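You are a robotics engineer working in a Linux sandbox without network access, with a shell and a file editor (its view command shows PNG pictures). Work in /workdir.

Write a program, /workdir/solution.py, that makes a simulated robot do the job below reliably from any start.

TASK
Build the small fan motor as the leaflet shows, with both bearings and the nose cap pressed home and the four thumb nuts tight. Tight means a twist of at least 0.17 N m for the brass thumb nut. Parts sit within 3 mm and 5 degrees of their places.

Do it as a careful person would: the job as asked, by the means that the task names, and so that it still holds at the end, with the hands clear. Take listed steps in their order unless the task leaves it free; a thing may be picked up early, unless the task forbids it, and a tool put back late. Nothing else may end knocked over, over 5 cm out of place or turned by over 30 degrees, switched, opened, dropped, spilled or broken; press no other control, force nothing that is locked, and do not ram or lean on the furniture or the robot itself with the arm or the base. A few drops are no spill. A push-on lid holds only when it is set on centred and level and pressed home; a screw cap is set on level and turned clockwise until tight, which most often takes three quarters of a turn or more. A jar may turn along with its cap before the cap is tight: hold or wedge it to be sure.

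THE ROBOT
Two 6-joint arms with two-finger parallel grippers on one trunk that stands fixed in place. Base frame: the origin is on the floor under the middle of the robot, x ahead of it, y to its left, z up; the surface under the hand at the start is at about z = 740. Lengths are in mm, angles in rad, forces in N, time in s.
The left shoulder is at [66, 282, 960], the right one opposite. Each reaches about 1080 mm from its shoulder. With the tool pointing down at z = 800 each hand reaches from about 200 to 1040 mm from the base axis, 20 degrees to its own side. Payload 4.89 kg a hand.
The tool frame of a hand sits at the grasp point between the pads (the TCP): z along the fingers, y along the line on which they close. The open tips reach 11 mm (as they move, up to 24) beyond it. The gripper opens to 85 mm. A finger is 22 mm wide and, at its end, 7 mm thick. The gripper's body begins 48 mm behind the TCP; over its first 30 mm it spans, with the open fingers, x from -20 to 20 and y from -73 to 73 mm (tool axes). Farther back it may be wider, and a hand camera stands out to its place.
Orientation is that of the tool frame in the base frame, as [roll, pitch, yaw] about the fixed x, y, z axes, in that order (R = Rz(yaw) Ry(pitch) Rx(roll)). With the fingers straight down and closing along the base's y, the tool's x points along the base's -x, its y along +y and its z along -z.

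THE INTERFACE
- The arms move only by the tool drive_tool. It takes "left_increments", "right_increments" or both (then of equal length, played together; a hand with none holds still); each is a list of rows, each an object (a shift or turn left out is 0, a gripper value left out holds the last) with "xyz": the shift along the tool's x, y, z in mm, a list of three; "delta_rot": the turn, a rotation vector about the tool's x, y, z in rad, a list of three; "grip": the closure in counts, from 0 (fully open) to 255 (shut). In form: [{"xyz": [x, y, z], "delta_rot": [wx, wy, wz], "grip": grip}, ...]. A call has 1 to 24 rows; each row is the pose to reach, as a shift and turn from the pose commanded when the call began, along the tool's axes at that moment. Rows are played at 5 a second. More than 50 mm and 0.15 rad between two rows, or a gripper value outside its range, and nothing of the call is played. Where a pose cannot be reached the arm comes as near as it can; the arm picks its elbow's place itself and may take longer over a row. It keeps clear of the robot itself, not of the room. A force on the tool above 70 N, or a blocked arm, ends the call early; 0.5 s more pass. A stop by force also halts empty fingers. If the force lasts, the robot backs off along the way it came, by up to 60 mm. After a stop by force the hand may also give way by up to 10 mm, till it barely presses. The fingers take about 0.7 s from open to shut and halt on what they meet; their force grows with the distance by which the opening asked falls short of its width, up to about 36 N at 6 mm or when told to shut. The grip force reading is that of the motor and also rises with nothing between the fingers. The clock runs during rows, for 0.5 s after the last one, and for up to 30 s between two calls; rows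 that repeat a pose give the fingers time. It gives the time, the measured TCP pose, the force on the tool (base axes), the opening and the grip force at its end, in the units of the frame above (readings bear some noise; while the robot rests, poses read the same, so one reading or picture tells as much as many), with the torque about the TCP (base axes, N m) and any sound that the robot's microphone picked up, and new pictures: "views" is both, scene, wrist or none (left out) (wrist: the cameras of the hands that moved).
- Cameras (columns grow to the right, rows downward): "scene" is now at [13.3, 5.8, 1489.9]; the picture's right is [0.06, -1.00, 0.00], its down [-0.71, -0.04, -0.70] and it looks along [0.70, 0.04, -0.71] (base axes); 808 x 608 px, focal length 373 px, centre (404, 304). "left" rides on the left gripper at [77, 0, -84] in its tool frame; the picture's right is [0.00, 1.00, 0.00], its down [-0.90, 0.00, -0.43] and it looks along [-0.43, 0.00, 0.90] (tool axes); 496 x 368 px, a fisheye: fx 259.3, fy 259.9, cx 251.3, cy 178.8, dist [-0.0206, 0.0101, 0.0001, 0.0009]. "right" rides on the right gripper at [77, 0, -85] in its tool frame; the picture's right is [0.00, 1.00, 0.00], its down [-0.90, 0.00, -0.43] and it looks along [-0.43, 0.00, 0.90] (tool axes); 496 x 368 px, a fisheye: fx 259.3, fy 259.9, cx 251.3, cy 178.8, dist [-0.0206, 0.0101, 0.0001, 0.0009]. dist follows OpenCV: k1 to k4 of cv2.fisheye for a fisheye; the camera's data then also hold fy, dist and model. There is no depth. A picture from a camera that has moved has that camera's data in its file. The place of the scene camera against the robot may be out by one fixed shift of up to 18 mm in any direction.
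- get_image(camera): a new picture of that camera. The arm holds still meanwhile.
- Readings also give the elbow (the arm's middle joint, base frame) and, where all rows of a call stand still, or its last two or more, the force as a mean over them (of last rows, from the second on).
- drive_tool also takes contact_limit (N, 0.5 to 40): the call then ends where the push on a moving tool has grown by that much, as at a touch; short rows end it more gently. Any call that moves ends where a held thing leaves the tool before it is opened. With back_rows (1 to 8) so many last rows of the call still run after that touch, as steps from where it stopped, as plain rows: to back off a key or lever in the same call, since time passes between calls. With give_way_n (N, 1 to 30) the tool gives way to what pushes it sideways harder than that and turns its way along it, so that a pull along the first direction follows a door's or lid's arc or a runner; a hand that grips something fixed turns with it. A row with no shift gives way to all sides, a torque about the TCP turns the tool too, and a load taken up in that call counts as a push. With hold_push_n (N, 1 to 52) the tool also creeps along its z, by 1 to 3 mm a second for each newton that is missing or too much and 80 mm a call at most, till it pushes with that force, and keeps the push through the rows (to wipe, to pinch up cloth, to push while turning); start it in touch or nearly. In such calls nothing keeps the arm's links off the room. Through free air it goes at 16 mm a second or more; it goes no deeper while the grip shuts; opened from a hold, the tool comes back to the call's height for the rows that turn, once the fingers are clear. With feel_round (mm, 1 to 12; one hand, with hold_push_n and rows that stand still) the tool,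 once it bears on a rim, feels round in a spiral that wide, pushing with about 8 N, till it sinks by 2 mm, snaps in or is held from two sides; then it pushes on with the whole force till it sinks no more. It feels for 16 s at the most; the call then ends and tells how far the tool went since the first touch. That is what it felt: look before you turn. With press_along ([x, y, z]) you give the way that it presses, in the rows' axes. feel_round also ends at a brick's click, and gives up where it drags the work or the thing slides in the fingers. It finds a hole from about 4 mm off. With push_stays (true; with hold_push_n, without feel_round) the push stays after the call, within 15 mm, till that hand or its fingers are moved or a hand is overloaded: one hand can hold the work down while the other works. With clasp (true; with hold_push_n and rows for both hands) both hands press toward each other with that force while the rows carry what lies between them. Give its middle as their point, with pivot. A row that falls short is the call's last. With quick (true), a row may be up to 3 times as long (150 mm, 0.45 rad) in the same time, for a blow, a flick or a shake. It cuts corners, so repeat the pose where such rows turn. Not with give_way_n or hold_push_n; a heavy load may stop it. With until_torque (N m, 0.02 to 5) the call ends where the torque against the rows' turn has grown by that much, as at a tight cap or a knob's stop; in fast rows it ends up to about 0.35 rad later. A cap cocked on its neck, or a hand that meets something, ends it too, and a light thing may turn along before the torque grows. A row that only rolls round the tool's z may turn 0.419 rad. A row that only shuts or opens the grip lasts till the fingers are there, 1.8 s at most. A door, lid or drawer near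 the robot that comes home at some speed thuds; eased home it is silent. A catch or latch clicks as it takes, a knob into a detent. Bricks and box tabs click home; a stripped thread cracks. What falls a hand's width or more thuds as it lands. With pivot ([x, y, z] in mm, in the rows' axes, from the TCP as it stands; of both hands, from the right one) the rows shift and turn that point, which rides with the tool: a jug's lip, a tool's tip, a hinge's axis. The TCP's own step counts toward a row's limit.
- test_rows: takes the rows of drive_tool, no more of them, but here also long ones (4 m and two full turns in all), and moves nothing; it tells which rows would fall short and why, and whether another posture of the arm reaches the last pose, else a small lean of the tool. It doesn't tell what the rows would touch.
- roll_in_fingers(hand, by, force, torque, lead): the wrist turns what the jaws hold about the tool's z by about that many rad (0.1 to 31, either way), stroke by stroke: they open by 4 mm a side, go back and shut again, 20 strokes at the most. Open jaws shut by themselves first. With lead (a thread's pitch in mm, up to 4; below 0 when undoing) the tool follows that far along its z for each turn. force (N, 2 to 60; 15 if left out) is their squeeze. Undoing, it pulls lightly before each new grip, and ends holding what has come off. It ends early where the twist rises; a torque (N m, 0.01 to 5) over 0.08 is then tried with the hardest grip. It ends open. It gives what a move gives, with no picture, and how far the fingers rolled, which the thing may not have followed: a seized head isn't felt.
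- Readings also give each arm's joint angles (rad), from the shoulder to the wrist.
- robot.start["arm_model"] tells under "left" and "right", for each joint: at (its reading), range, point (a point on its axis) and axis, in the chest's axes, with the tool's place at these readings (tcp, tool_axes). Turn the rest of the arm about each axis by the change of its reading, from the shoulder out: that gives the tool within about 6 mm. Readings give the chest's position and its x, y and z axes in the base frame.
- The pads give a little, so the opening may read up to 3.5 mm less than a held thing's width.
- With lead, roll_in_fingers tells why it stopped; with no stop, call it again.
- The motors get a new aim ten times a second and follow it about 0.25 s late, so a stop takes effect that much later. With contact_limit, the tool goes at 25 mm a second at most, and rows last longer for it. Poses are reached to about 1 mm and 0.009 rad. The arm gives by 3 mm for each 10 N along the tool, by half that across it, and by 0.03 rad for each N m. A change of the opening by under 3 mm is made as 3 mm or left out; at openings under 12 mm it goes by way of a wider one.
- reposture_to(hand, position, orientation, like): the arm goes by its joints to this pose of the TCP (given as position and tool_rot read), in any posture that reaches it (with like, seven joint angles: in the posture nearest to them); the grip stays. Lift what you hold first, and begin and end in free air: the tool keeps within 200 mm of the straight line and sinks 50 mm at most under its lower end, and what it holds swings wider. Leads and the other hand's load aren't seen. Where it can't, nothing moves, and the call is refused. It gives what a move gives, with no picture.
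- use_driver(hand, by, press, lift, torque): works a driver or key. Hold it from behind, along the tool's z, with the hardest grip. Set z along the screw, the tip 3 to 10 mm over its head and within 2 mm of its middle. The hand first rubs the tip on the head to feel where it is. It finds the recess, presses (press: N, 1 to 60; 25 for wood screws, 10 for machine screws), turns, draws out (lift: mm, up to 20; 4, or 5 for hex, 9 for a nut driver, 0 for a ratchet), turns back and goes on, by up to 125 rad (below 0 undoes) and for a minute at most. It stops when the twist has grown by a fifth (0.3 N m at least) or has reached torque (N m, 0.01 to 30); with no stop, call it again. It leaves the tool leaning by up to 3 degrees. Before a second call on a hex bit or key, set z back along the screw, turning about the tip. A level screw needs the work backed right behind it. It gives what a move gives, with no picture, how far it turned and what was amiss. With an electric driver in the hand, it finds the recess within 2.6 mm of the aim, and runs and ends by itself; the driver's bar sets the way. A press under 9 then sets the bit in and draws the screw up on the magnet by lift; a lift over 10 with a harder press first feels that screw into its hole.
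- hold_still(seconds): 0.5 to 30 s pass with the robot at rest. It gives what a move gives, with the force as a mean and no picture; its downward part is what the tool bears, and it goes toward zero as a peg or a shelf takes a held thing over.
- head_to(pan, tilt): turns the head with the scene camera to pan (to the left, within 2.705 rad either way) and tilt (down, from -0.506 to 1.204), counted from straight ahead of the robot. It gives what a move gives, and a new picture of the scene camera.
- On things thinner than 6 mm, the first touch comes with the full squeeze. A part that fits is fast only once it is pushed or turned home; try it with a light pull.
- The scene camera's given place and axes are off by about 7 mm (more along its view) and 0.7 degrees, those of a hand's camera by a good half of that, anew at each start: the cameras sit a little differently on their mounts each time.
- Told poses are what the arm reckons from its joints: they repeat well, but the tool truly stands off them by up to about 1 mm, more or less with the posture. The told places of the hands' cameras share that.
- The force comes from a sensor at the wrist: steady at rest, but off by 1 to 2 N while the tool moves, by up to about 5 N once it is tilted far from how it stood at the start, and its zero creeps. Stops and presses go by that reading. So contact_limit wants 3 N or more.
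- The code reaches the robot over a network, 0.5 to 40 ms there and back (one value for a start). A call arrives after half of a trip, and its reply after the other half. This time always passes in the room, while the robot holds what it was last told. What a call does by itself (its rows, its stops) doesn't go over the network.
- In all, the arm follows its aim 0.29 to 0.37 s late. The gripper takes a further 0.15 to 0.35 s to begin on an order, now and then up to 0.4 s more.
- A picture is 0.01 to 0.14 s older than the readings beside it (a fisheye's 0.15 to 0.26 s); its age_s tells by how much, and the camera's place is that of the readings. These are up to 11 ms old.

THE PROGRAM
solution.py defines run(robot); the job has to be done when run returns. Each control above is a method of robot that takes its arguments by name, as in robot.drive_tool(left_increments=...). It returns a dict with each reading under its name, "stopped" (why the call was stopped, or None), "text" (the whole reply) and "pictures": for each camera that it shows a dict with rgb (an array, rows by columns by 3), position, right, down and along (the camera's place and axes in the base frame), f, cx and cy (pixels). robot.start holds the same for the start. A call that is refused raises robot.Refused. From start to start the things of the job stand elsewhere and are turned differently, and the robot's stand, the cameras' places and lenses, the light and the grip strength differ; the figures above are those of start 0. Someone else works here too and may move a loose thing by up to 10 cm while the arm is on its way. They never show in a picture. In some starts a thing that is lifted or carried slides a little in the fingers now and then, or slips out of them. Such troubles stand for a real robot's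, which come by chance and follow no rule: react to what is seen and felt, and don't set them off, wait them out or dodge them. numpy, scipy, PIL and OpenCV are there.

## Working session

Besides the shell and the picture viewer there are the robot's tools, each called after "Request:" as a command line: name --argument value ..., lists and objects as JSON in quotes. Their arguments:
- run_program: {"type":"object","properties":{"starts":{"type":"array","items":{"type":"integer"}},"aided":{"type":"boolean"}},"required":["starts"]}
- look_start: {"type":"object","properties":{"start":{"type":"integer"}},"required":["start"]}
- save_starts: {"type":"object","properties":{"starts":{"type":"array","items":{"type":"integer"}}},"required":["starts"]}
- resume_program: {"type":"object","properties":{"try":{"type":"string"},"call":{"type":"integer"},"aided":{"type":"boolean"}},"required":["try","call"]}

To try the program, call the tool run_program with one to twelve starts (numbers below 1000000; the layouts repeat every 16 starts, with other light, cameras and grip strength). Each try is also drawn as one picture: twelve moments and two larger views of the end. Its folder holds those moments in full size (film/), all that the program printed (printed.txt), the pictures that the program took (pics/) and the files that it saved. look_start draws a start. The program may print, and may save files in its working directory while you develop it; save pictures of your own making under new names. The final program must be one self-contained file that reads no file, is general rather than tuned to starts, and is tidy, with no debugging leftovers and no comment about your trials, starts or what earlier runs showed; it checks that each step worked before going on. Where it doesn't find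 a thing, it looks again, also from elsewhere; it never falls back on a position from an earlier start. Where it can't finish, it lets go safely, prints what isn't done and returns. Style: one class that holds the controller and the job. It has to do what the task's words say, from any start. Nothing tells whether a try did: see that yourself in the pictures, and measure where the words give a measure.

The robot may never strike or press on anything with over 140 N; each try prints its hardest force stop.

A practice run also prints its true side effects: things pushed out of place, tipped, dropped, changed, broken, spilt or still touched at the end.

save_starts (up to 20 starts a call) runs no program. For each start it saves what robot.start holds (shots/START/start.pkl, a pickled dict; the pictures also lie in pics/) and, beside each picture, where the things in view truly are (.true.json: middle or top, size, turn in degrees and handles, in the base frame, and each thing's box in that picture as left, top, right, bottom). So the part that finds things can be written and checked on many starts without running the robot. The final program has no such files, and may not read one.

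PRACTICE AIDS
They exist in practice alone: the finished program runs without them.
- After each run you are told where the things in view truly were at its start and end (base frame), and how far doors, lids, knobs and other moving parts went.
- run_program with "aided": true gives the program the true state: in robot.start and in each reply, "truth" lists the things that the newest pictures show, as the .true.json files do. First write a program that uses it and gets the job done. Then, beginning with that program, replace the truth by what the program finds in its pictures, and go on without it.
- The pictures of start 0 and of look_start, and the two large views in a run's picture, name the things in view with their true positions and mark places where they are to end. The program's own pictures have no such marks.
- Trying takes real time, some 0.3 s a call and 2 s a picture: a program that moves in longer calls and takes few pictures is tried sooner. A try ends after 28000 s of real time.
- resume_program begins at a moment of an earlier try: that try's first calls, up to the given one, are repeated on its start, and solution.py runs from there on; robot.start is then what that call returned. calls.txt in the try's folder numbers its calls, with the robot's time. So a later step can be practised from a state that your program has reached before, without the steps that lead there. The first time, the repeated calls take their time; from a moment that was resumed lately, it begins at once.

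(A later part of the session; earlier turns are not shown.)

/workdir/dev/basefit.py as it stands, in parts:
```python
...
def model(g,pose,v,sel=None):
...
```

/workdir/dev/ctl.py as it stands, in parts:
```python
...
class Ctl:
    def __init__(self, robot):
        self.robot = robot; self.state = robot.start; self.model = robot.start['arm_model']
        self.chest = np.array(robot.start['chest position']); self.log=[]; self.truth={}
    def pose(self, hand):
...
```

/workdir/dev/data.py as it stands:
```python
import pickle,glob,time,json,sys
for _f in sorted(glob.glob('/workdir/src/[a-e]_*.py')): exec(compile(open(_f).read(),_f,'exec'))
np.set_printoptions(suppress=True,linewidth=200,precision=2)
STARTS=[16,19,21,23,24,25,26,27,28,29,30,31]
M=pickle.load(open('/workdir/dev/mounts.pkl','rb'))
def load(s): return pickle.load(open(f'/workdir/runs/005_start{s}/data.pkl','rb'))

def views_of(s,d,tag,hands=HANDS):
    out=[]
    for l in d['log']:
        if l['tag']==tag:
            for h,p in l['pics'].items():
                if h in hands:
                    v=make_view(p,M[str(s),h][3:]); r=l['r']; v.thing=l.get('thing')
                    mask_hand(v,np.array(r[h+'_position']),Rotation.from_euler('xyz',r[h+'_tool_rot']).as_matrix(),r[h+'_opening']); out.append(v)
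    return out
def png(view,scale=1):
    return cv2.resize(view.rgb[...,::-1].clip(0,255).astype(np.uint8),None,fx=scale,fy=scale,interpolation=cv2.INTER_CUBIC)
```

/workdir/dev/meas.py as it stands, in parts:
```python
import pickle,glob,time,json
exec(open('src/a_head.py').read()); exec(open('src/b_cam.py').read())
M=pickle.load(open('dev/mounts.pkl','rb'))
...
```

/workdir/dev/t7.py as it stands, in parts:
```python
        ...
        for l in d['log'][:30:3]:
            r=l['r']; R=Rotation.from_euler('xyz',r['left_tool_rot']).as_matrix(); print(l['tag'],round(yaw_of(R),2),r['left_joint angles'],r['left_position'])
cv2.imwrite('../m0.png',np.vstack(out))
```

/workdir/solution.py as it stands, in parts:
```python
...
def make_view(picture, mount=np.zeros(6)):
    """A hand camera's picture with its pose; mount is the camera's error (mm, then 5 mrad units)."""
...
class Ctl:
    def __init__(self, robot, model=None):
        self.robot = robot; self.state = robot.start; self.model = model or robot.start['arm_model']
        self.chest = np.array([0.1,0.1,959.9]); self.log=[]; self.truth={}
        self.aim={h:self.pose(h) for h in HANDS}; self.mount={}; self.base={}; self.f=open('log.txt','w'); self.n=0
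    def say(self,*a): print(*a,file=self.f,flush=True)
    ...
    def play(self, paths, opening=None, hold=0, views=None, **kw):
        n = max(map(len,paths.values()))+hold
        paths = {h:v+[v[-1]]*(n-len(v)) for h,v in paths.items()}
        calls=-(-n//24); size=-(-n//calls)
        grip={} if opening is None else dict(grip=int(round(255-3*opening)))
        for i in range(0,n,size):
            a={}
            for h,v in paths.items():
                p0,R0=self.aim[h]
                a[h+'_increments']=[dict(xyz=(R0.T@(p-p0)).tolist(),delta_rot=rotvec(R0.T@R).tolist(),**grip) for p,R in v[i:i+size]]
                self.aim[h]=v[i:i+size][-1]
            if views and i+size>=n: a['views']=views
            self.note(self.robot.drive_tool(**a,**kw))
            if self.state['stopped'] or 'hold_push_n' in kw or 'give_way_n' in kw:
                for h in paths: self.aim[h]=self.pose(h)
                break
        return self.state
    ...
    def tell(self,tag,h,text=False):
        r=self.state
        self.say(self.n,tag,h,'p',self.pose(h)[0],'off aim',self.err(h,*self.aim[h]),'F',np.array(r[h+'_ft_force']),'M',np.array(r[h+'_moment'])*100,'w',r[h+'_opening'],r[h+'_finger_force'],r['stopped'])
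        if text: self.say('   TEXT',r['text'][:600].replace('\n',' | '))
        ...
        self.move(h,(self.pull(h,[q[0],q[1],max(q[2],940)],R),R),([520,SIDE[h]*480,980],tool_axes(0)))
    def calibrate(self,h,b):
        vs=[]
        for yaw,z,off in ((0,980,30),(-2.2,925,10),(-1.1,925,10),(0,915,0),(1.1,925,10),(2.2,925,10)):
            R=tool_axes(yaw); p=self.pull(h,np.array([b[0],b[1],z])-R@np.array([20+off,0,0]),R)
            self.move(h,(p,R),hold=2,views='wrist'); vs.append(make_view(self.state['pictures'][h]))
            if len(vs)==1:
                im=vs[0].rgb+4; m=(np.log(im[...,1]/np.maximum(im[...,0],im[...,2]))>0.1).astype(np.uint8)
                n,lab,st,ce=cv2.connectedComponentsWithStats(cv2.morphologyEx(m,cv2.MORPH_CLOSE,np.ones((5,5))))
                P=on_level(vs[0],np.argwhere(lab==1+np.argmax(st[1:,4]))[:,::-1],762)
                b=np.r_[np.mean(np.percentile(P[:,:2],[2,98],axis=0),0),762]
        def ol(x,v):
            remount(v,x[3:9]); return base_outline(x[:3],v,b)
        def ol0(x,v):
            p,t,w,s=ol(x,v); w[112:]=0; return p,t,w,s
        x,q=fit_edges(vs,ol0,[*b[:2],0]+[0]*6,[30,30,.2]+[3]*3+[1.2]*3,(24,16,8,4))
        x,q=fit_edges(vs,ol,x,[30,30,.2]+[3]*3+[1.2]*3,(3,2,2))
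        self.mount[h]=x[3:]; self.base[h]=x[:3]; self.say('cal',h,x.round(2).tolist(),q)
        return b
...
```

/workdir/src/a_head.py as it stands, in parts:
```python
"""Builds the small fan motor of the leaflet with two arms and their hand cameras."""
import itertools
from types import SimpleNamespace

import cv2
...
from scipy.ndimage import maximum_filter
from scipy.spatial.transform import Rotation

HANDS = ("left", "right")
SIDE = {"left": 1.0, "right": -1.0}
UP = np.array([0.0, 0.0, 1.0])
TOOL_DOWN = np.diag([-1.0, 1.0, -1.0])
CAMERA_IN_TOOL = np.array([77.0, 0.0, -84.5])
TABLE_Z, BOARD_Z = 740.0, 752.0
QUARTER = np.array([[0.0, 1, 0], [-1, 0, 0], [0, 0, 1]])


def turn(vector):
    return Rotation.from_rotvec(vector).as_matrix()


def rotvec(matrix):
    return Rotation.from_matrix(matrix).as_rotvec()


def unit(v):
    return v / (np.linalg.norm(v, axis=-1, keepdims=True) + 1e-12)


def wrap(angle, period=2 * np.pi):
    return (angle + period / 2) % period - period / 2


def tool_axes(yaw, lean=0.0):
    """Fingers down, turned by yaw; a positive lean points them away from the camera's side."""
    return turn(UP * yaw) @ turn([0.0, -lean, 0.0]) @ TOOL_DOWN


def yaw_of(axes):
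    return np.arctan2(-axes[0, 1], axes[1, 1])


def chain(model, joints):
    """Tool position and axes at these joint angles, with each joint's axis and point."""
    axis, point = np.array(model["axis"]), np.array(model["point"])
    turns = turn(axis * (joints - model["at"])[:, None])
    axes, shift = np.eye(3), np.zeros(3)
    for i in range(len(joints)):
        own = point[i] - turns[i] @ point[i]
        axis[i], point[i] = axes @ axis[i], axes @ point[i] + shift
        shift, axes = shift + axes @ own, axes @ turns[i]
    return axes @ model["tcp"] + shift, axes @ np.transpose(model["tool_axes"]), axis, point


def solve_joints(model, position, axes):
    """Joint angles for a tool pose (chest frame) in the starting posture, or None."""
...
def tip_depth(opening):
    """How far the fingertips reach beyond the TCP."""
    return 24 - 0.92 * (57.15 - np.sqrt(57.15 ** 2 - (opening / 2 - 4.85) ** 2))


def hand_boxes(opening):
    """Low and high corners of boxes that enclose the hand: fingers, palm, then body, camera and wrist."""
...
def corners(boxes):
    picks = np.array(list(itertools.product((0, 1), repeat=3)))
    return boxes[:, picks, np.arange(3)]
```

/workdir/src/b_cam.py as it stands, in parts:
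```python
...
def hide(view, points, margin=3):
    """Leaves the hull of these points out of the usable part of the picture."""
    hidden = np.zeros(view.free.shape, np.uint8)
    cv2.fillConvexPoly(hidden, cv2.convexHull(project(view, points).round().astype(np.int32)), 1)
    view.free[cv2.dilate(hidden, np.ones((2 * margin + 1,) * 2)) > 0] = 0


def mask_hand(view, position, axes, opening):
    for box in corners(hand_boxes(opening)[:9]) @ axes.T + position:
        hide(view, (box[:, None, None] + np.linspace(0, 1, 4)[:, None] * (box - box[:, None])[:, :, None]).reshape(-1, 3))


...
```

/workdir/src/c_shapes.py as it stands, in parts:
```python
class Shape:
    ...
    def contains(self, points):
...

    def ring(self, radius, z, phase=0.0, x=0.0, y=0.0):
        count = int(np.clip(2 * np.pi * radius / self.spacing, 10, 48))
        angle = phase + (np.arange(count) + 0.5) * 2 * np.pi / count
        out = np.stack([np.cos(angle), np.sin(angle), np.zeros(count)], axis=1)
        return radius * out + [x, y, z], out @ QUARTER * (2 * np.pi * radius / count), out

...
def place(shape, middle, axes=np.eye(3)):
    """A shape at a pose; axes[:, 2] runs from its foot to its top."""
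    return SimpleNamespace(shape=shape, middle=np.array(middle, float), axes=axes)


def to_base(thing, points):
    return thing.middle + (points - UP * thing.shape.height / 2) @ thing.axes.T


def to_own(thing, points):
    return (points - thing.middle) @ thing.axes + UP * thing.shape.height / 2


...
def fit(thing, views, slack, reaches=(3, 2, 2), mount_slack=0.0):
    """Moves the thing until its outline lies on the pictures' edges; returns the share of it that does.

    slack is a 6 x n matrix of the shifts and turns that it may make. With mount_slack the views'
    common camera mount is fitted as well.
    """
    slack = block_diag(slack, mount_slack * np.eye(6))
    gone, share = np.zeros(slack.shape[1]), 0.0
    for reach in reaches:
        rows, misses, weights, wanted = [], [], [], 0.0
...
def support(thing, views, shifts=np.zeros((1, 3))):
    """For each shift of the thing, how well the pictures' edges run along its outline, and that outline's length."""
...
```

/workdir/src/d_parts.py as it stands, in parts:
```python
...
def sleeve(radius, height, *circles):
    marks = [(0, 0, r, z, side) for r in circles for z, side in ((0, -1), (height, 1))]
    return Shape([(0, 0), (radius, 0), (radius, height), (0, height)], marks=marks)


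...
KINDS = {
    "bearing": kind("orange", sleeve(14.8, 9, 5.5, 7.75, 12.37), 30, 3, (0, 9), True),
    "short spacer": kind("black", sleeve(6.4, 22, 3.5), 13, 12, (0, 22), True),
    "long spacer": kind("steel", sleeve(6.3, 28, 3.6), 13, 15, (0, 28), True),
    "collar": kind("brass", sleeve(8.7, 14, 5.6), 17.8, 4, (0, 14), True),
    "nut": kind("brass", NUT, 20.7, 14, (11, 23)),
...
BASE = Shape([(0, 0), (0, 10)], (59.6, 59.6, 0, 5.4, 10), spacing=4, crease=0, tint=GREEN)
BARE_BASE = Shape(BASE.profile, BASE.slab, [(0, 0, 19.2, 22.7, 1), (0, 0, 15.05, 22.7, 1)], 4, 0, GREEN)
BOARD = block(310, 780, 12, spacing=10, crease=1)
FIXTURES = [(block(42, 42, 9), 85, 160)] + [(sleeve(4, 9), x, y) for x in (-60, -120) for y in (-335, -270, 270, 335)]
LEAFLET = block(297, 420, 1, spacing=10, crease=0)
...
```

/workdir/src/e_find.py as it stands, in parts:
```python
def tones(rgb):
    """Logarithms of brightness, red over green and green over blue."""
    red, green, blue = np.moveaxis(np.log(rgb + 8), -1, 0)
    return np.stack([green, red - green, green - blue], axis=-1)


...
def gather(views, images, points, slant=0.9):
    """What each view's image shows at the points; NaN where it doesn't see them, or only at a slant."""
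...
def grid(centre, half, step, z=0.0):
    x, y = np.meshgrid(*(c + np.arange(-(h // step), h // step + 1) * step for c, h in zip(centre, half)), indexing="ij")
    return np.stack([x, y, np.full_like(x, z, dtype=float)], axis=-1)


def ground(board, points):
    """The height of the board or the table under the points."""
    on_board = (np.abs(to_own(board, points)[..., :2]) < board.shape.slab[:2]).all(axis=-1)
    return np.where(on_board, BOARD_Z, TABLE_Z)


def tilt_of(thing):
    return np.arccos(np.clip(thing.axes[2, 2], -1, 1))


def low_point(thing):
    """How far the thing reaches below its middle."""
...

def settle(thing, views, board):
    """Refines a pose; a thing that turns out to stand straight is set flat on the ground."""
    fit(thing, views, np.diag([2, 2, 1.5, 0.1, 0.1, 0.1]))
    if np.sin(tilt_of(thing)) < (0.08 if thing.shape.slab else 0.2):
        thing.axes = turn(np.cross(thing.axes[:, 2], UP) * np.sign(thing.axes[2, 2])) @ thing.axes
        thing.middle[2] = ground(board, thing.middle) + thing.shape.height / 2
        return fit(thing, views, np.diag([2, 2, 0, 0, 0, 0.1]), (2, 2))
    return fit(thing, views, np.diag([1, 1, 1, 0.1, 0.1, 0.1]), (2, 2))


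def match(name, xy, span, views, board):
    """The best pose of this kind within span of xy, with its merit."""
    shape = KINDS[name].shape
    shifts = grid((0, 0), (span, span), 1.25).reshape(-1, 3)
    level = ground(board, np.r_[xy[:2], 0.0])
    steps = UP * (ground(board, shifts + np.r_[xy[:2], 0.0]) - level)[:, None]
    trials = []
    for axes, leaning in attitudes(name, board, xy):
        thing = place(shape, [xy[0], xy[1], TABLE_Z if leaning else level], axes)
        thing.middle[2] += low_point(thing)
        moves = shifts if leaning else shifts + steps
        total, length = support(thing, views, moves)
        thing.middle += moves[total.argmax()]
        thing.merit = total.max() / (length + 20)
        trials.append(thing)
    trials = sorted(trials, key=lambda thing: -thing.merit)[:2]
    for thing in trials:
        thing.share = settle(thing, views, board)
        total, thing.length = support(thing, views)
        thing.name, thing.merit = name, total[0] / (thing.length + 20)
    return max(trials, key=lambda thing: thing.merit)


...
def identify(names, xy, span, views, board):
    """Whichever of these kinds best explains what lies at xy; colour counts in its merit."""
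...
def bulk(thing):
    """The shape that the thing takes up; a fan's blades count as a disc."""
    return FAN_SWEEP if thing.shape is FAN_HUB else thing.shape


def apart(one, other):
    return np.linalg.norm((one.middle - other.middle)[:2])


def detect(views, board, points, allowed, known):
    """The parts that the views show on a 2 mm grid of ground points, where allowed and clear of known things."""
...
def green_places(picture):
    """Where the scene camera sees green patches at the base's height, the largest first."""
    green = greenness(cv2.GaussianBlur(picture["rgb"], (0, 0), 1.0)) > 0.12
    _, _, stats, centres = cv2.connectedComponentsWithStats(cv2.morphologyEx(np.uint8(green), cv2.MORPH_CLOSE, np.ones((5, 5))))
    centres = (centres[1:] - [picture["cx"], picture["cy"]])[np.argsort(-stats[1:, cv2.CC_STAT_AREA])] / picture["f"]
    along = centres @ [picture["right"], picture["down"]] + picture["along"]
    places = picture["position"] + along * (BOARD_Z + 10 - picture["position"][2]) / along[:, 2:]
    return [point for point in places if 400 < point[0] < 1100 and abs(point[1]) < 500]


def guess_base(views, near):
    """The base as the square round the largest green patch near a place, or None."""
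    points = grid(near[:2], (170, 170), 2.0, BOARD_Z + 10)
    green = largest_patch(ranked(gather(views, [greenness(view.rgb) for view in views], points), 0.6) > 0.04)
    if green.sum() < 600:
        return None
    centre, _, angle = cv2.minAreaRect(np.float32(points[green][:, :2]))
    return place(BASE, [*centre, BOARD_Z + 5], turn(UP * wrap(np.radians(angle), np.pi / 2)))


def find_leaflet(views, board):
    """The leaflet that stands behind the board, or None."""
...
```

```bash
cd /workdir; python3 - <<'E'
p='src/a_head.py'; s=open(p).read()
s=s.replace("import itertools\nfrom types","import itertools\nfrom functools import cached_property\nfrom types")
s=s.replace("from scipy.spatial.transform","from scipy.spatial import cKDTree\nfrom scipy.spatial.transform")
s=s.replace('''def chain(''','''def lean_of(axes, up=UP):
    x, _, z = up @ axes
    return np.arctan2(-x, -z)


def chain(''')
s=s.replace("TABLE_Z, BOARD_Z = 740.0, 752.0\n","TABLE_Z, BOARD_Z = 740.0, 752.0\nLEAN_RANGE = (-1.05, 0.52)\n")
open(p,'w').write(s)

p='src/c_shapes.py'; s=open(p).read()
s=s.replace('''    def ring(self''','''    @cached_property
    def skin(self):
        """Points all over the surface."""
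        pitch = max(3.0, 0.6 * self.spacing)
        pieces = []
        for start, end in zip(self.profile, np.roll(self.profile, -1, axis=0)):
            for radius, z in np.linspace(start, end, int(np.linalg.norm(end - start) / pitch) + 2)[:-1]:
                angle = np.linspace(0, 2 * np.pi, int(2 * np.pi * radius / pitch) + 2)[1:]
                pieces.append(np.column_stack([radius * np.cos(angle), radius * np.sin(angle), 0 * angle + z]))
        if self.slab:
            length, width, chamfer, bottom, top = self.slab
            spans = (-length, length), (-width, width), (bottom, top)
            box = np.stack(np.meshgrid(*(np.linspace(a, b, int((b - a) / pitch) + 2) for a, b in spans)), -1).reshape(-1, 3)
            pieces.append(box[(abs(box[:, :2]).sum(axis=1) <= length + width - chamfer) & ~self.contains(box)])
        return np.vstack(pieces)

    def ring(self''')
open(p,'w').write(s)

p='src/e_find.py'; s=open(p).read()
s=s.replace('''def ground(board, points):
    """The height of the board or the table under the points."""
    on_board = (np.abs(to_own(board, points)[..., :2]) < board.shape.slab[:2]).all(axis=-1)
    return np.where(on_board, BOARD_Z, TABLE_Z)
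''','''def covers(thing, points, margin=0.0):
    """Which points lie over or under the thing's slab."""
    return (np.abs(to_own(thing, points)[..., :2]) - margin < thing.shape.slab[:2]).all(axis=-1)


def ground(board, points, margin=0.0):
    """The height of the board or the table under the points."""
    return np.where(covers(board, points, margin), BOARD_Z, TABLE_Z)
''')
old=s[s.index("def settle("):s.index("def match(")]
new='''def settle(thing, views, board):
    """Refines a pose; a thing that turns out to stand or lie straight is set flat on the ground."""
    fit(thing, views, np.diag([2, 2, 1.5, 0.1, 0.1, 0.1]))
    axis = thing.axes[:, 2]
    standing = np.hypot(*axis[:2]) < (0.08 if thing.shape.slab else 0.2)
    lying = abs(axis[2]) < 0.15 and abs(thing.middle[2] - ground(board, thing.middle) - thing.shape.radius) < 3
    if not (standing or lying):
        return fit(thing, views, np.diag([1, 1, 1, 0.1, 0.1, 0.1]), (2, 2))
    thing.axes = turn(np.cross(axis, unit(axis * ([0, 0, 1] if standing else [1, 1, 0])))) @ thing.axes
    thing.middle[2] = ground(board, thing.middle) + low_point(thing)
    return fit(thing, views, np.diag([2, 2, 0, 0, 0, 0.1]), (2, 2))


def merit_of(thing, views, shifts=np.zeros((1, 3))):
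    total, length = support(thing, views, shifts)
    return total / (length + 20)


'''
s=s.replace(old,new)
s=s.replace('''        total, length = support(thing, views, moves)
        thing.middle += moves[total.argmax()]
        thing.merit = total.max() / (length + 20)
''','''        merits = merit_of(thing, views, moves)
        thing.middle += moves[merits.argmax()]
        thing.merit = merits.max()
''')
s=s.replace('''        thing.share = settle(thing, views, board)
        total, thing.length = support(thing, views)
        thing.name, thing.merit = name, total[0] / (thing.length + 20)
''','''        settle(thing, views, board)
        thing.name, thing.merit = name, merit_of(thing, views)[0]
''')
s=s.replace("points), 0.6) > 0.04)","points), 0.6) > 0)").replace("(0, 0), 1.0)) > 0.12","(0, 0), 1.0)) > 0.05")
s=s.replace('''def apart(one, other):
    return np.linalg.norm((one.middle - other.middle)[:2])
''','''def cloud(things):
    return np.vstack([np.zeros((0, 3))] + [to_base(thing, bulk(thing).skin) for thing in things])
''')
open(p,'w').write(s)

p='src/d_parts.py'; s=open(p).read()
s=s.replace("30, 3, (0, 9)","30, 4, (0, 9)")
s+='''STUD, SEAT = sleeve(3, 90), sleeve(19.2, 12)
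STUDS = ((-31, -31), (31, 31), (-31, 31), (31, -31))
BASE_TOP, STUD_TOP, SHAFT_TOP = 764.0, 854.0, 897.0


def step(name, home, mouth, rest=None, spot=(0, 0), guide=0.0, press=None):
    """One part's way in, as heights of its foot: it enters at mouth, slides down to rest and ends at home.

    guide is the top of the stud or shaft that rises into the hand; press is the opening to press it with.
    """
    return SimpleNamespace(name=name, home=home, mouth=mouth, rest=rest or home, spot=spot, guide=guide, press=press)


STEPS = [
    step("bearing", 769, 776, 772, press=0),
    *[step("short spacer", 764, STUD_TOP, spot=stud, guide=STUD_TOP) for stud in STUDS],
    step("stator", 775, 843.5),
    step("rotor", 770, 788),
    *[step("long spacer", 802, STUD_TOP, spot=stud, guide=STUD_TOP) for stud in STUDS],
    step("plate", 830, STUD_TOP, guide=SHAFT_TOP),
    step("bearing", 841, SHAFT_TOP, 844, guide=SHAFT_TOP, press=14),
    *[step("nut", 836, STUD_TOP, 842, spot=stud, guide=STUD_TOP) for stud in STUDS],
    step("collar", 850, SHAFT_TOP, guide=SHAFT_TOP),
    step("fan", 864, SHAFT_TOP, guide=SHAFT_TOP),
    step("cap", 887, SHAFT_TOP, 888.5, press=0),
]
'''
open(p,'w').write(s)
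E
cat > src/f_grip.py <<'E'


def stands(thing):
    return thing.axes[2, 2] > 0.999 or (KINDS[thing.name].two_ended and thing.axes[2, 2] < -0.999)


def hold_on(thing, position, axes):
    """How a part sits between shut fingers: its middle, the tool's lean that has it upright and its own yaw then."""
    part = KINDS[thing.name]
    lean = lean_of(axes, thing.axes[:, 2])
    if part.two_ended:
        lean = wrap(lean - np.mean(LEAN_RANGE), np.pi) + np.mean(LEAN_RANGE)
    x, y, _ = thing.axes[:, 0] @ axes @ tool_axes(0, lean).T
    twist = np.arctan2(y, x) if thing.name == "fan" else 0.0
    return SimpleNamespace(name=thing.name, middle=(thing.middle - position) @ axes * [1, 0, 1], lean=lean, twist=twist)


def carried(hold, position, axes):
    """The held part with the tool at this pose."""
    thing = place(KINDS[hold.name].shape, position + axes @ hold.middle,
                  axes @ tool_axes(0, hold.lean).T @ turn(UP * hold.twist))
    thing.name = hold.name
    return thing


def resting_lean(lean):
    """The tool's lean at which to set a part down, and whether it then stands; else it lies."""
    for quarters in (0, 1, -1):
        wanted = lean + quarters * np.pi / 2
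        if LEAN_RANGE[0] - 0.16 < wanted < LEAN_RANGE[1] + 0.16:
            return np.clip(wanted, *LEAN_RANGE), quarters == 0
    return None, False


def finger_ends(*openings):
    """Points on the last 16 mm of the fingers, in the tool frame."""
    return np.array([(x, side * (opening / 2 + y), tip_depth(opening) - z) for opening in openings for side in (-1, 1)
                     for x in np.linspace(-11, 11, 7) for y in (0, 7.5) for z in (0, 4, 8, 12, 16)])


def grip_axes(thing):
    """Tool axes that close the fingers square on the part."""
    axis = thing.axes[:, 2]
    leans = (0.0, 0.26, 0.52, -0.26, -0.52) + (() if stands(thing) else (-0.79, -1.05))
    frame, yaws = np.eye(3), np.arange(24) * np.pi / 12
    if thing.shape.slab:
        frame, yaws = thing.axes @ (np.eye(3) if axis[2] > 0 else TOOL_DOWN), yaws[::6]
    elif abs(axis[2]) < 0.999:
        yaws = yaws[::12] + np.arctan2(axis[1], axis[0])
    options = [frame @ tool_axes(yaw, lean) for lean in leans for yaw in yaws]
    return [axes for axes in options if abs(yaw_of(axes)) < 2.4 and LEAN_RANGE[0] - 0.01 < lean_of(axes) < LEAN_RANGE[1] + 0.01]


def grip_place(thing, axes, opening, board):
    """The tool's position that puts most of the part's waist between the pads, and that length.

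    The fingers stay off the ground, both here and where the part is set down.
    """
    part = KINDS[thing.name]
    waist = to_base(thing, UP * np.arange(part.waist[0] + 0.25, part.waist[1], 0.5)[:, None])
    centre, depth = waist.mean(axis=0), tip_depth(part.width)
    x, z = np.meshgrid(np.arange(-12, 12.1, 1.5), np.arange(-8, 30, 0.5))
    shifts = np.column_stack([x.ravel(), 0 * x.ravel(), z.ravel() - depth])
    own = (waist - centre) @ axes - shifts[:, None]
    length = 0.5 * ((abs(own[..., 0]) < 10) & (own[..., 2] < depth - 1) & (own[..., 2] > depth - 36)).sum(axis=1)
    positions = centre + shifts @ axes.T
    ends = positions[:, None] + finger_ends(part.width, opening) @ axes.T
    floor = ground(board, ends, 2.0) + 0.9
    if stands(thing):
        floor = np.maximum(floor, thing.middle[2] - thing.shape.height / 2 + part.tip - 0.25)
    hold = hold_on(thing, centre, axes)
    later = tool_axes(0, resting_lean(hold.lean)[0])
    foot = carried(hold, np.zeros(3), later)
    drop = foot.middle[2] - low_point(foot) + 0.7 - shifts @ later[2] - (finger_ends(part.width) @ later[2]).min()
    worth = length - 2 * np.maximum(drop, 0) - 0.04 * abs(shifts[:, 0]) - 0.01 * shifts[:, 2]
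    worth[(ends[..., 2] < floor).any(axis=1) | (drop > 3)] = 0
    return positions[worth.argmax()], worth.max()


def hand_gap(points, position, axes, opening):
    """The distance from the hand to the nearest of the points, up to 20 mm."""
    boxes = hand_boxes(opening)
    own = (points - position) @ axes
    own = own[((own > boxes[:, 0].min(axis=0) - 20) & (own < boxes[:, 1].max(axis=0) + 20)).all(axis=1)]
    beyond = np.maximum(0, np.maximum(boxes[:, :1] - own, own - boxes[:, 1:]))
    return np.linalg.norm(beyond, axis=2).min(initial=20.0)
E
cat > src/g_job.py <<'E'


class Setback(Exception):
    """Something went wrong that a new attempt may mend."""


class MotorBuilder:
    """Drives the two arms, keeps a model of the bench and builds the motor step by step."""

    def __init__(self, robot):
        self.robot, self.state = robot, dict(robot.start)
        self.model = robot.start["arm_model"]
        self.aim = {hand: self.pose(hand) for hand in HANDS}
        self.mount = {hand: np.zeros(6) for hand in HANDS}
        self.wood, self.base = {}, {}
        self.hand = self.hold = self.board = self.leaflet = None
        self.fixed, self.loose, self.built, self.misses = [], [], [], []

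    # Moving the arms

    def pose(self, hand):
        axes = Rotation.from_euler("xyz", self.state[hand + "_tool_rot"]).as_matrix()
        return np.array(self.state[hand + "_position"], float), axes

    def joints(self, hand, position, axes):
        """The arm's joint angles at a tool pose, or None if that is out of comfortable reach."""
        frame = np.array(self.state["chest axes"])
        joints = solve_joints(self.model[hand], frame @ (position - self.state["chest position"]), frame @ axes)
        if joints is None or joints[3] < 0.24 or abs(joints[5] - np.pi / 2) > 1.25:
            return None
        low, high = np.transpose(self.model[hand]["range"])
        return joints if ((joints > low + 0.12) & (joints < high - 0.12) | (low == high)).all() else None

    def eased(self, hand, position, axes):
        """The pose, or one within reach that points a little outward and, failing that, lies nearer."""
        outward = unit((position - [60, SIDE[hand] * 420, 0]) * [1, 1, 0])
        for k in range(60):
            pose = position - outward * 8 * max(k - 10, 0), turn(np.cross(outward, UP) * 0.04 * min(k, 10)) @ axes
            if self.joints(hand, *pose) is not None:
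                return pose
        raise Setback("a pose is out of reach")

    def route(self, hand, goals, pace=45.0):
        """Rows of poses from the present aim through the goals; the wrist never turns round the back."""
        start, axes = self.aim[hand]
        wrist = SIDE[hand] * self.state[hand + "_joint angles"][-1]
        rows, yaw = [], wrist + wrap(yaw_of(axes) - wrist)
        tilt = rotvec(turn(-UP * yaw) @ axes @ TOOL_DOWN)
        for end, axes in goals:
            end_yaw = yaw_of(axes)
            end_tilt = rotvec(turn(-UP * end_yaw) @ axes @ TOOL_DOWN)
            count = np.ceil(max(np.linalg.norm(end - start) / pace, (abs(end_yaw - yaw) + np.linalg.norm(end_tilt - tilt)) / 0.14) - 1e-3)
            for share in np.minimum(np.arange(1, count + 2) / count, 1) if count > 0 else ():
                rows.append((start + (end - start) * share,
                             turn(UP * (yaw + (end_yaw - yaw) * share)) @ turn(tilt + (end_tilt - tilt) * share) @ TOOL_DOWN))
            start, yaw, tilt = end, end_yaw, end_tilt
        return rows or [self.aim[hand]]

    def play(self, routes, opening=None, rest=1, views=None, **options):
        """Plays rows of poses for one hand or both, and tells whether a touch ended them."""
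        count = max(map(len, routes.values())) + rest
        routes = {hand: rows + rows[-1:] * (count - len(rows)) for hand, rows in routes.items()}
        grip = {} if opening is None else {"grip": int(round(255 - 3 * min(opening, 85)))}
        for chunk in np.array_split(np.arange(count), -(-count // 24)):
            call = dict(options, **({"views": views} if views and chunk[-1] == count - 1 else {}))
            for hand, rows in routes.items():
                origin, frame = self.aim[hand]
                call[hand + "_increments"] = [dict(grip, xyz=((rows[i][0] - origin) @ frame).tolist(),
                                                   delta_rot=rotvec(frame.T @ rows[i][1]).tolist()) for i in chunk]
            self.state.update(self.robot.drive_tool(**call))
            self.aim.update({hand: rows[chunk[-1]] for hand, rows in routes.items()})
            stopped = self.state["stopped"]
            if stopped: self.say("STOP", stopped[:110], self.pose(hand)[0], self.state[hand + "_ft_force"], self.state[hand + "_opening"])  #DBG
            if stopped or self.lost():
                break
        for hand in routes:
            position, axes = self.pose(hand)
            if stopped or np.abs(position - self.aim[hand][0]).max() > 1.2 or np.abs(rotvec(axes @ self.aim[hand][1].T)).max() > 0.012:
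                if not stopped and not options and np.abs(position - self.aim[hand][0]).max() > 3: self.say("OFF AIM", position - self.aim[hand][0])  #DBG
                self.aim[hand] = position, axes
        if self.lost():
            name, self.hold = self.hold.name, None
            raise Setback(f"the {name} slipped out of the fingers")
        if stopped and not options:
            raise Setback(f"the arm was stopped: {stopped}")
        return bool(stopped)

    def lost(self):
        return bool(self.hold) and (self.state[self.hand + "_opening"] < KINDS[self.hold.name].width - 5
                                    or "left the tool" in (self.state["stopped"] or ""))

    def move(self, *goals, pace=45.0, **options):
        return self.play({self.hand: self.route(self.hand, goals, pace)}, **options)

    def shift(self, by, **options):
        position, axes = self.aim[self.hand]
        return self.move((position + by, axes), **options)

    def rise(self, by, pace=15.0, **options):
        position, axes = self.aim[self.hand]
        self.move(self.eased(self.hand, position + UP * max(by, 0), axes), pace=pace, **options)

    def fly(self, position, axes, **options):
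        """Takes the working hand to a pose: up, across over all things and well before the leaflet, then down."""
        ends = [self.aim[self.hand], (position, axes)]
        front = self.base[self.hand].middle[0] + 80
        turns = [np.minimum(end, [front, np.inf, np.inf]) for end, _ in ends]
        line = np.vstack([np.linspace(*pair, 25) for pair in itertools.pairwise([ends[0][0], *turns, position])])
        points = self.obstacles(leaflet=False)
        width = 130 + 280 * max(np.hypot(*frame[:2, 2]) for _, frame in ends)
        top = points[cKDTree(line[:, :2]).query(points[:, :2])[0] < width, 2].max(initial=785)
        hang = max([32] + [-cloud([carried(self.hold, np.zeros(3), frame)])[:, 2].min() for _, frame in ends if self.hold])
        height = max(top + hang + 14, min(end[2] for end, _ in ends))
        stops = zip([ends[0][0], *turns, position], [ends[0][1]] * 2 + [axes] * 2)
        vias = [self.eased(self.hand, np.r_[point[:2], max(point[2], height)], frame) for point, frame in stops]
        self.move(*vias, (position, axes), **options)

    def park_pose(self, hand):
        return np.array([500, SIDE[hand] * 470, 990.0]), tool_axes(0)

    def use(self, hand):
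        """Makes this the working hand, or neither; the one that worked before goes to the side."""
        if self.hand and self.hand != hand:
            self.fly(*self.park_pose(self.hand), opening=85)
        self.hand = hand

    # The model of the bench

    def seat(self, hand, step, foot):
        """A step's part in its place on the base as this hand sees it, with its foot at that height."""
        base, shape = self.base[hand], KINDS[step.name].shape
        middle = base.middle + base.axes @ [*step.spot, 0]
        thing = place(shape, [*middle[:2], foot + shape.height / 2], base.axes)
        thing.name = step.name
        return thing

    def stack(self, hand):
        """The base's seat and studs and the parts that are built in."""
        base = self.base[hand]
        return [place(shape, base.middle + base.axes @ [*spot, BASE_TOP + shape.height / 2 - base.middle[2]])
                for shape, spot in [(SEAT, (0, 0))] + [(STUD, stud) for stud in STUDS]] + \
            [self.seat(hand, step, step.home) for step in self.built]

    def obstacles(self, but=None, leaflet=True):
        hand = self.hand or HANDS[0]
        loose = [thing for thing in self.loose if thing is not but and thing.merit > 0.35]
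        return cloud([self.base[hand], *self.stack(hand), *self.fixed, *loose] + [self.leaflet] * bool(leaflet and self.leaflet))

    def room(self, hand, position, axes, opening, points):
        """The gap between hand or wrist and the points; below zero out of reach. The joint angles come with it."""
        joints = self.joints(hand, position, axes)
        if joints is None:
            return -1.0, None
        links = chain(self.model[hand], joints)[3] @ self.state["chest axes"] + self.state["chest position"]
        wrist = np.vstack([(links[3] + 2 * links[4]) / 3, links[4], links[5], position - 242 * axes[:, 2]])
        body = corners(hand_boxes(opening)[8:]).reshape(-1, 3) @ axes.T + position
        wrist_gap = min(np.linalg.norm(points - point, axis=1).min() for point in wrist)
        return min(hand_gap(points, position, axes, opening), wrist_gap - 65, wrist[:, 2].min() - BOARD_Z - 65,
                   body[:, 2].min() - BOARD_Z), joints

    # Looking

    def view(self, hand):
        view = make_view(self.state["pictures"][hand], self.mount[hand])
        mask_hand(view, *self.pose(hand), self.state[hand + "_opening"])
        view.wood = self.wood.get(hand)
        self.keep(view, hand)  #DBG
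        return view

    def look_from(self, position, axes, **options):
        self.fly(position, axes, views="wrist", **options)
        return self.view(self.hand)

    def look_at(self, point, yaws):
        """Views of a point from close by, one for each yaw that leaves room for the hand."""
        points, views = self.obstacles(), []
        for yaw in yaws:
            for height, lean in itertools.product((75, 105, 140, 180), (0, 0.25, 0.5)):
                axes = tool_axes(yaw, lean)
                position = point - height * axes[:, 2]
                if self.room(self.hand, position, axes, 85, points)[0] > 15:
                    views.append(self.look_from(position, axes, opening=85))
                    break
        return views

    def overhead(self, hand, x, y, lean=0.0, z=1015.0):
        """The tool's pose that has its camera high over a place."""
        axes = tool_axes(0, lean)
        return self.eased(hand, np.array([x, y, z]) - axes @ CAMERA_IN_TOOL, axes)

    def views_over(self, hand, near):
        """Two high views of a place, from its left and its right."""
        views = []
        for side in (80, -80):
            pose = self.overhead(hand, near[0] - 85, near[1] + SIDE[hand] * side, z=1060 + 60 * bool(self.hold))
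            self.play({hand: self.route(hand, [pose])}, views="wrist")
            views.append(self.view(hand))
        return views

    def calibrate(self, hand, places):
        """Finds the base, and from views all round it the error in this hand's camera mount."""
        for near in places:
            views = self.views_over(hand, near)
            base = guess_base(views, near)
            if base is None:
                continue
            for yaw in (-2.2, -1.1, 0.0, 1.1, 2.2):
                axes = tool_axes(yaw)
                pose = self.eased(hand, np.r_[base.middle[:2], 925] - 30 * axes[:, 0], axes)
                self.play({hand: self.route(hand, [pose])}, views="wrist")
                views.append(self.view(hand))
            fit(base, views, np.diag([10, 10, 0, 0, 0, 0.1]), (16, 12, 8, 4), 2)
            base.shape = BARE_BASE
            share = fit(base, views, np.diag([3, 3, 0, 0, 0, 0.03]), (3, 2, 2), 2)
            self.say("calibrate", hand, base.middle, rotvec(base.axes)[2] * 1000, views[0].mount, share)  #DBG
            if share > 0.65:
                base.shape = BASE
                self.hand, self.base[hand], self.mount[hand] = hand, base, views[0].mount
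                return self.use(None)
        raise Setback("the green base was not found")

    def survey(self):
        """Looks over the whole bench with both hands and lists the loose parts."""
        self.use(None)
        x, y, _ = self.base["left"].middle
        seen = {hand: [] for hand in HANDS}
        for row, (ahead, lean) in enumerate(((-170, -0.15), (-70, -0.15), (-10, 0.1), (45, 0.2))):
            for across in (420, 260, 100)[::(-1) ** row]:
                self.play({hand: self.route(hand, [self.overhead(hand, x + ahead, y + across - shift, lean)])
                           for hand, shift in zip(HANDS, (0, 520))}, opening=85, views="wrist")
                for hand in HANDS:
                    seen[hand].append(self.view(hand))
        self.play({hand: self.route(hand, [self.park_pose(hand)]) for hand in HANDS})
        views = seen["left"] + seen["right"]
        self.board = self.board or place(BOARD, [x - 10, y, (TABLE_Z + BOARD_Z) / 2], self.base["left"].axes)
        fit(self.board, views, np.diag([20, 20, 0, 0, 0, 0.05]), (12, 6, 3, 2))
        self.fixed = [place(shape, to_base(self.board, np.array([*spot, BOARD.height + shape.height / 2])), self.board.axes)
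                      for shape, *spot in FIXTURES]
        for hand in HANDS:
            wood = gather(seen[hand], [tones(view.rgb) for view in seen[hand]], grid(self.board.middle, (140, 370), 10.0, BOARD_Z), 0.7)
            self.wood[hand] = np.nanmedian(wood.reshape(-1, 3), axis=0)
            for view in seen[hand]:
                view.wood = self.wood[hand]
        self.leaflet = find_leaflet(views, self.board) or self.leaflet
        self.loose = []
        self.add_parts(views, self.board.middle + [25, 0, 0], (230, 530))

    def add_parts(self, views, centre, half):
        points = grid(centre, half, 2.0)
        points[..., 2] = ground(self.board, points)
        allowed = ~covers(self.base["left"], points, 4) & (to_own(self.board, points)[..., 0] > -200)
        if self.leaflet:
            own = to_own(self.leaflet, points)
            allowed &= (own[..., 2] > 4) | (abs(own[..., 1]) > LEAFLET.slab[1] + 5)
        found = detect(views, self.board, points, allowed, self.loose + self.fixed[:1])
        for thing in found: self.tell("found", thing)  #DBG
        self.loose += found

    def search(self, near):
        """Looks anew at the surroundings of a place, where a part may have been moved or has fallen."""
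        x, y = min(near[0], self.base[self.hand].middle[0] + 85), near[1]
        spots = ((-120, 70, -0.1), (-120, -70, -0.1), (-40, -70, 0.15), (-40, 70, 0.15))
        views = [self.look_from(*self.overhead(self.hand, x + a, y + b, lean), opening=85) for a, b, lean in spots]
        self.loose = [thing for thing in self.loose if thing.merit > 0.35 or np.abs(thing.middle - near)[:2].max() > 130]
        self.add_parts(views, near, (140, 140))

    def forget(self, thing):
        self.loose = [other for other in self.loose if other is not thing]

    def follow_base(self, view):
        """Measures the base again, for it lies loose; it is looked for if it isn't where it was."""
        hand, old = self.hand, self.base[self.hand]
        for thing in self.stack(hand)[5:] + [carried(self.hold, *self.pose(hand))]:
            hide(view, cloud([thing])[::7])
        base = place(BASE, old.middle, old.axes)
        share = fit(base, [view], np.diag([1.5, 1.5, 0, 0, 0, 0.01]), (5, 3, 2, 2))
        self.say("base", base.middle - old.middle, rotvec(base.axes @ old.axes.T)[2] * 1000, share)  #DBG
        if share < 0.4:
            self.rise(40)
            views = self.views_over(hand, old.middle)
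            base = guess_base(views, old.middle)
            if base is None or fit(base, views, np.diag([10, 10, 0, 0, 0, 0.1]), (12, 8, 4, 2, 2)) < 0.3:
                raise Setback("the base is not to be seen")
            self.say("BASE REFOUND", base.middle - old.middle)  #DBG
        shift, spin = base.middle - old.middle, rotvec(base.axes @ old.axes.T)
        moved = np.linalg.norm(shift) + 44 * abs(spin[2]) > 1.0
        for thing in self.base.values() if moved else [old]:
            weight = 1.0 if moved else 0.3
            thing.middle, thing.axes = thing.middle + weight * shift, turn(weight * spin) @ thing.axes
        return share >= 0.4

    # Taking a part up and setting it down

    def plan_grip(self, thing, hands, fitters):
        """The best way to take a part: straight from above by a hand that can build it in, or else so as to set it down anew."""
        part, points = KINDS[thing.name], self.obstacles(but=thing)
        options = []
        for axes, hand in itertools.product(grip_axes(thing), hands):
            lean, upright = resting_lean(hold_on(thing, thing.middle, axes).lean)
            direct = stands(thing) and axes[2, 2] < -0.999 and hand in fitters
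            if lean is not None:
                cost = 100 * (not direct) + 100 * (not upright) + 10 * (hand not in fitters) + 1.5 * abs(yaw_of(axes)) \
                    + 4 * abs(lean_of(axes)) + 4 * abs(lean) - 0.01 * SIDE[hand] * thing.middle[1]
                options.append(SimpleNamespace(hand=hand, axes=axes, direct=direct, cost=cost))
        best = None
        for grip in sorted(options, key=lambda grip: grip.cost):
            if best and grip.cost > best.cost:
                break
            if self.joints(grip.hand, thing.middle + UP * (thing.shape.height / 2 + 20) - 24 * grip.axes[:, 2], grip.axes) is None:
                continue
            for slack in (18, 9):
                opening = min(part.width + slack, 85)
                position, worth = grip_place(thing, grip.axes, opening, self.board)
                gap, joints = self.room(grip.hand, position, grip.axes, opening, points)
                hover = position + UP * max(thing.middle[2] + low_point(thing) - position[2] + 42, 30)
                gap = min(gap, self.room(grip.hand, hover, grip.axes, opening, points)[0])
                if worth > 2.5 and gap > 1.5:
                    cost = grip.cost + 4 * max(9 - gap, 0) + 20 * max(0.6 - joints[3], 0) + 3 * max(10 - worth, 0) + 18 - slack
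                    if best is None or cost < best.cost:
                        best = SimpleNamespace(hand=grip.hand, axes=grip.axes, direct=grip.direct, cost=cost, opening=opening,
                                               position=position, hover=hover)
                        best.info = (gap, worth, joints[3])  #DBG
                    if gap > 7:
                        break
        return best

    def choose(self, name):
        """The loose part of this kind that is surest to be there; the bench is surveyed anew if none is."""
        def trust(thing):
            return thing.merit * 0.7 ** sum(np.linalg.norm((thing.middle - miss)[:2]) < 12 for miss in self.misses)

        for again in (False, True):
            if again:
                self.survey()
            things = [thing for thing in self.loose if thing.name == name]
            if things and (again or max(map(trust, things)) > 0.3):
                return max(things, key=trust)
        raise Setback(f"no {name} was found")

    def examine(self, thing, views):
        """Replaces a listed part by what close views show in its place; if that is nothing, it is looked for."""
        names = [thing.name] if KINDS[thing.name].blob else [name for name, part in KINDS.items() if not part.blob]
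        self.forget(thing)
        seen = identify(names, thing.middle, 10, views, self.board) if views else None
        if seen: self.tell("examine", seen, seen.middle - thing.middle, [round(merit_of(seen, [v])[0], 2) for v in views])  #DBG
        if seen is None or seen.merit < 0.25 or merit_of(seen, views[-1:])[0] < 0.3 * seen.merit:
            self.misses.append(thing.middle)
            self.search(thing.middle)
            raise Setback(f"the {thing.name} is not where it was")
        self.loose.append(seen)
        if seen.name != thing.name:
            raise Setback(f"what looked like a {thing.name} is a {seen.name}")
        return seen

    def take(self, name, fitters):
        """Picks up a part of this kind; tells whether it is held ready to be built in."""
        def plan(hands):
            grip = self.plan_grip(thing, hands, fitters)
            if grip is None:
                self.misses.append(thing.middle)
                raise Setback(f"there is no way to grip the {name}")
            self.say("plan", grip.hand, grip.direct, grip.position, yaw_of(grip.axes), lean_of(grip.axes), grip.opening, grip.info, grip.cost)  #DBG
            return grip

        thing = self.choose(name)
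        grip = self.plan_grip(thing, HANDS, fitters)
        self.use(grip.hand if grip else HANDS[thing.middle[1] < self.board.middle[1]])
        yaw = np.clip(yaw_of(grip.axes), -1.2, 1.2) if grip else 0.0
        target = thing.middle + UP * max(low_point(thing) - 40, 0)
        views = self.look_at(target, (yaw - 1.0, yaw + 1.0))
        views += self.look_at(target, (yaw, yaw - 0.5, yaw + 0.5)[:2 - len(views) + (not stands(thing))])
        thing = self.examine(thing, views)
        grip = plan(HANDS)
        if grip.hand != self.hand:
            self.use(grip.hand)
            views = self.look_at(target, (yaw - 0.8, yaw + 0.8))
        views.append(self.look_from(grip.hover, grip.axes, opening=grip.opening))
        thing = self.examine(thing, views)
        final = plan([self.hand])
        if np.linalg.norm(rotvec(final.axes @ grip.axes.T)) > 0.3 or final.opening != grip.opening:
            self.fly(final.hover, final.axes, opening=final.opening)
        else:
            self.move((final.hover, final.axes), pace=10)
        self.close_on(thing, final)
        return final.direct

    def close_on(self, thing, grip):
        """Comes down round the part with care, shuts the fingers, checks its width and lifts it."""
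        hand, width = self.hand, KINDS[thing.name].width
        astray = (self.pose(hand)[0] - self.aim[hand][0]) * [1, 1, 0]
        self.move((grip.position - astray, grip.axes), pace=5, contact_limit=4, views="wrist")
        self.tell("at part", thing, self.pose(hand)[0] - grip.position, merit_of(thing, [self.view(hand)]))  #DBG
        short = self.pose(hand)[0][2] - grip.position[2]
        if short < 2:
            self.shift(UP * 0.7 * bool(self.state["stopped"]), opening=0, rest=3)
        if short >= 2 or not width - 4 < self.state[hand + "_opening"] < width + 1.5:
            self.say("MISS", short, self.state[hand + "_opening"])  #DBG
            self.shift(0, opening=grip.opening, rest=2)
            self.rise(grip.hover[2] - self.aim[hand][0][2])
            self.forget(thing)
            self.misses.append(thing.middle)
            self.search(thing.middle)
            raise Setback(f"the fingers missed the {thing.name}")
        self.forget(thing)
        self.hold = hold_on(thing, *self.pose(hand))
        self.say("held", self.hold, self.state[hand + "_opening"], self.state[hand + "_finger_force"])  #DBG
        self.rise(25, pace=8, views="wrist")
        self.check_hold(self.view(hand))

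    def check_hold(self, view):
        """Measures how the part sits in the fingers now."""
        position, axes = self.pose(self.hand)
        thing = carried(self.hold, position, axes)
        before = merit_of(thing, [view])[0]
        slack = block_diag(axes[:, ::2] * [1.0, 1.0], axes[:, 1:2] * 0.03)
        share = fit(thing, [view], slack, (5, 3, 2, 2))
        hold = hold_on(thing, position, axes)
        self.say("hold", self.hold.name, hold.middle - self.hold.middle, hold.lean - self.hold.lean, before, merit_of(thing, [view])[0], share)  #DBG
        self.tell("carried", carried(self.hold, position, axes))  #DBG

    def let_go(self):
        width, self.hold = KINDS[self.hold.name].width, None
        self.shift(0, opening=width + 10, rest=2)

    def put_down(self, fitters):
        """Sets the held part on a free place of the board, upright if it can be, in reach of a hand that builds it in."""
        hand, hold, points = self.hand, self.hold, self.obstacles()
        lean, upright = resting_lean(hold.lean)
        spots = to_base(self.board, grid((0, 0), (135, 360), 15.0, BOARD.height).reshape(-1, 3))
        inset = (BOARD.slab[:2] - np.abs(to_own(self.board, spots)[:, :2])).min(axis=1)
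        shape = bulk(carried(hold, *self.pose(hand)))
        free = np.minimum(cKDTree(points[:, :2]).query(spots[:, :2])[0], inset + 15) - max(shape.reach, shape.height / 2 * (not upright))
        cost = 2 * np.maximum(45 - free, 0) + 0.1 * np.linalg.norm(spots - self.aim[hand][0], axis=1) + 0.15 * spots[:, 0]
        for spot in spots[np.argsort(cost)][free[np.argsort(cost)] > 14]:
            above = spot + UP * (shape.height + 60), tool_axes(0)
            if not any((joints := self.joints(other, *above)) is not None and joints[3] > 0.5 for other in fitters):
                continue
            for yaw in np.array([0, 0.5, -0.5, 1, -1, 1.5, -1.5][:7 if upright else 5]):
                axes = tool_axes(yaw, lean)
                thing = carried(hold, np.zeros(3), axes)
                position = spot + UP * low_point(thing) - thing.middle
                if min(self.room(hand, position + UP * up, axes, KINDS[hold.name].width + 10, points)[0] for up in (0, 30)) > 10:
                    self.say("put down", spot, yaw, lean, upright)  #DBG
                    self.fly(position + UP * 25, axes)
                    self.move((position - UP * 12, axes), pace=2.5, contact_limit=3)
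                    thing = carried(hold, *self.pose(hand))
                    self.tell("down", thing, self.pose(hand)[0] - position)  #DBG
                    self.let_go()
                    thing.middle, thing.merit = spot + UP * low_point(thing), 1.0
                    thing.axes = turn(UP * (yaw + hold.twist)) if upright else thing.axes
                    self.loose.append(thing)
                    return self.rise(45)
        raise Setback("there is no free place on the board")

    # Building a part in

    def tool_pose(self, hand, step, hold, yaw, foot):
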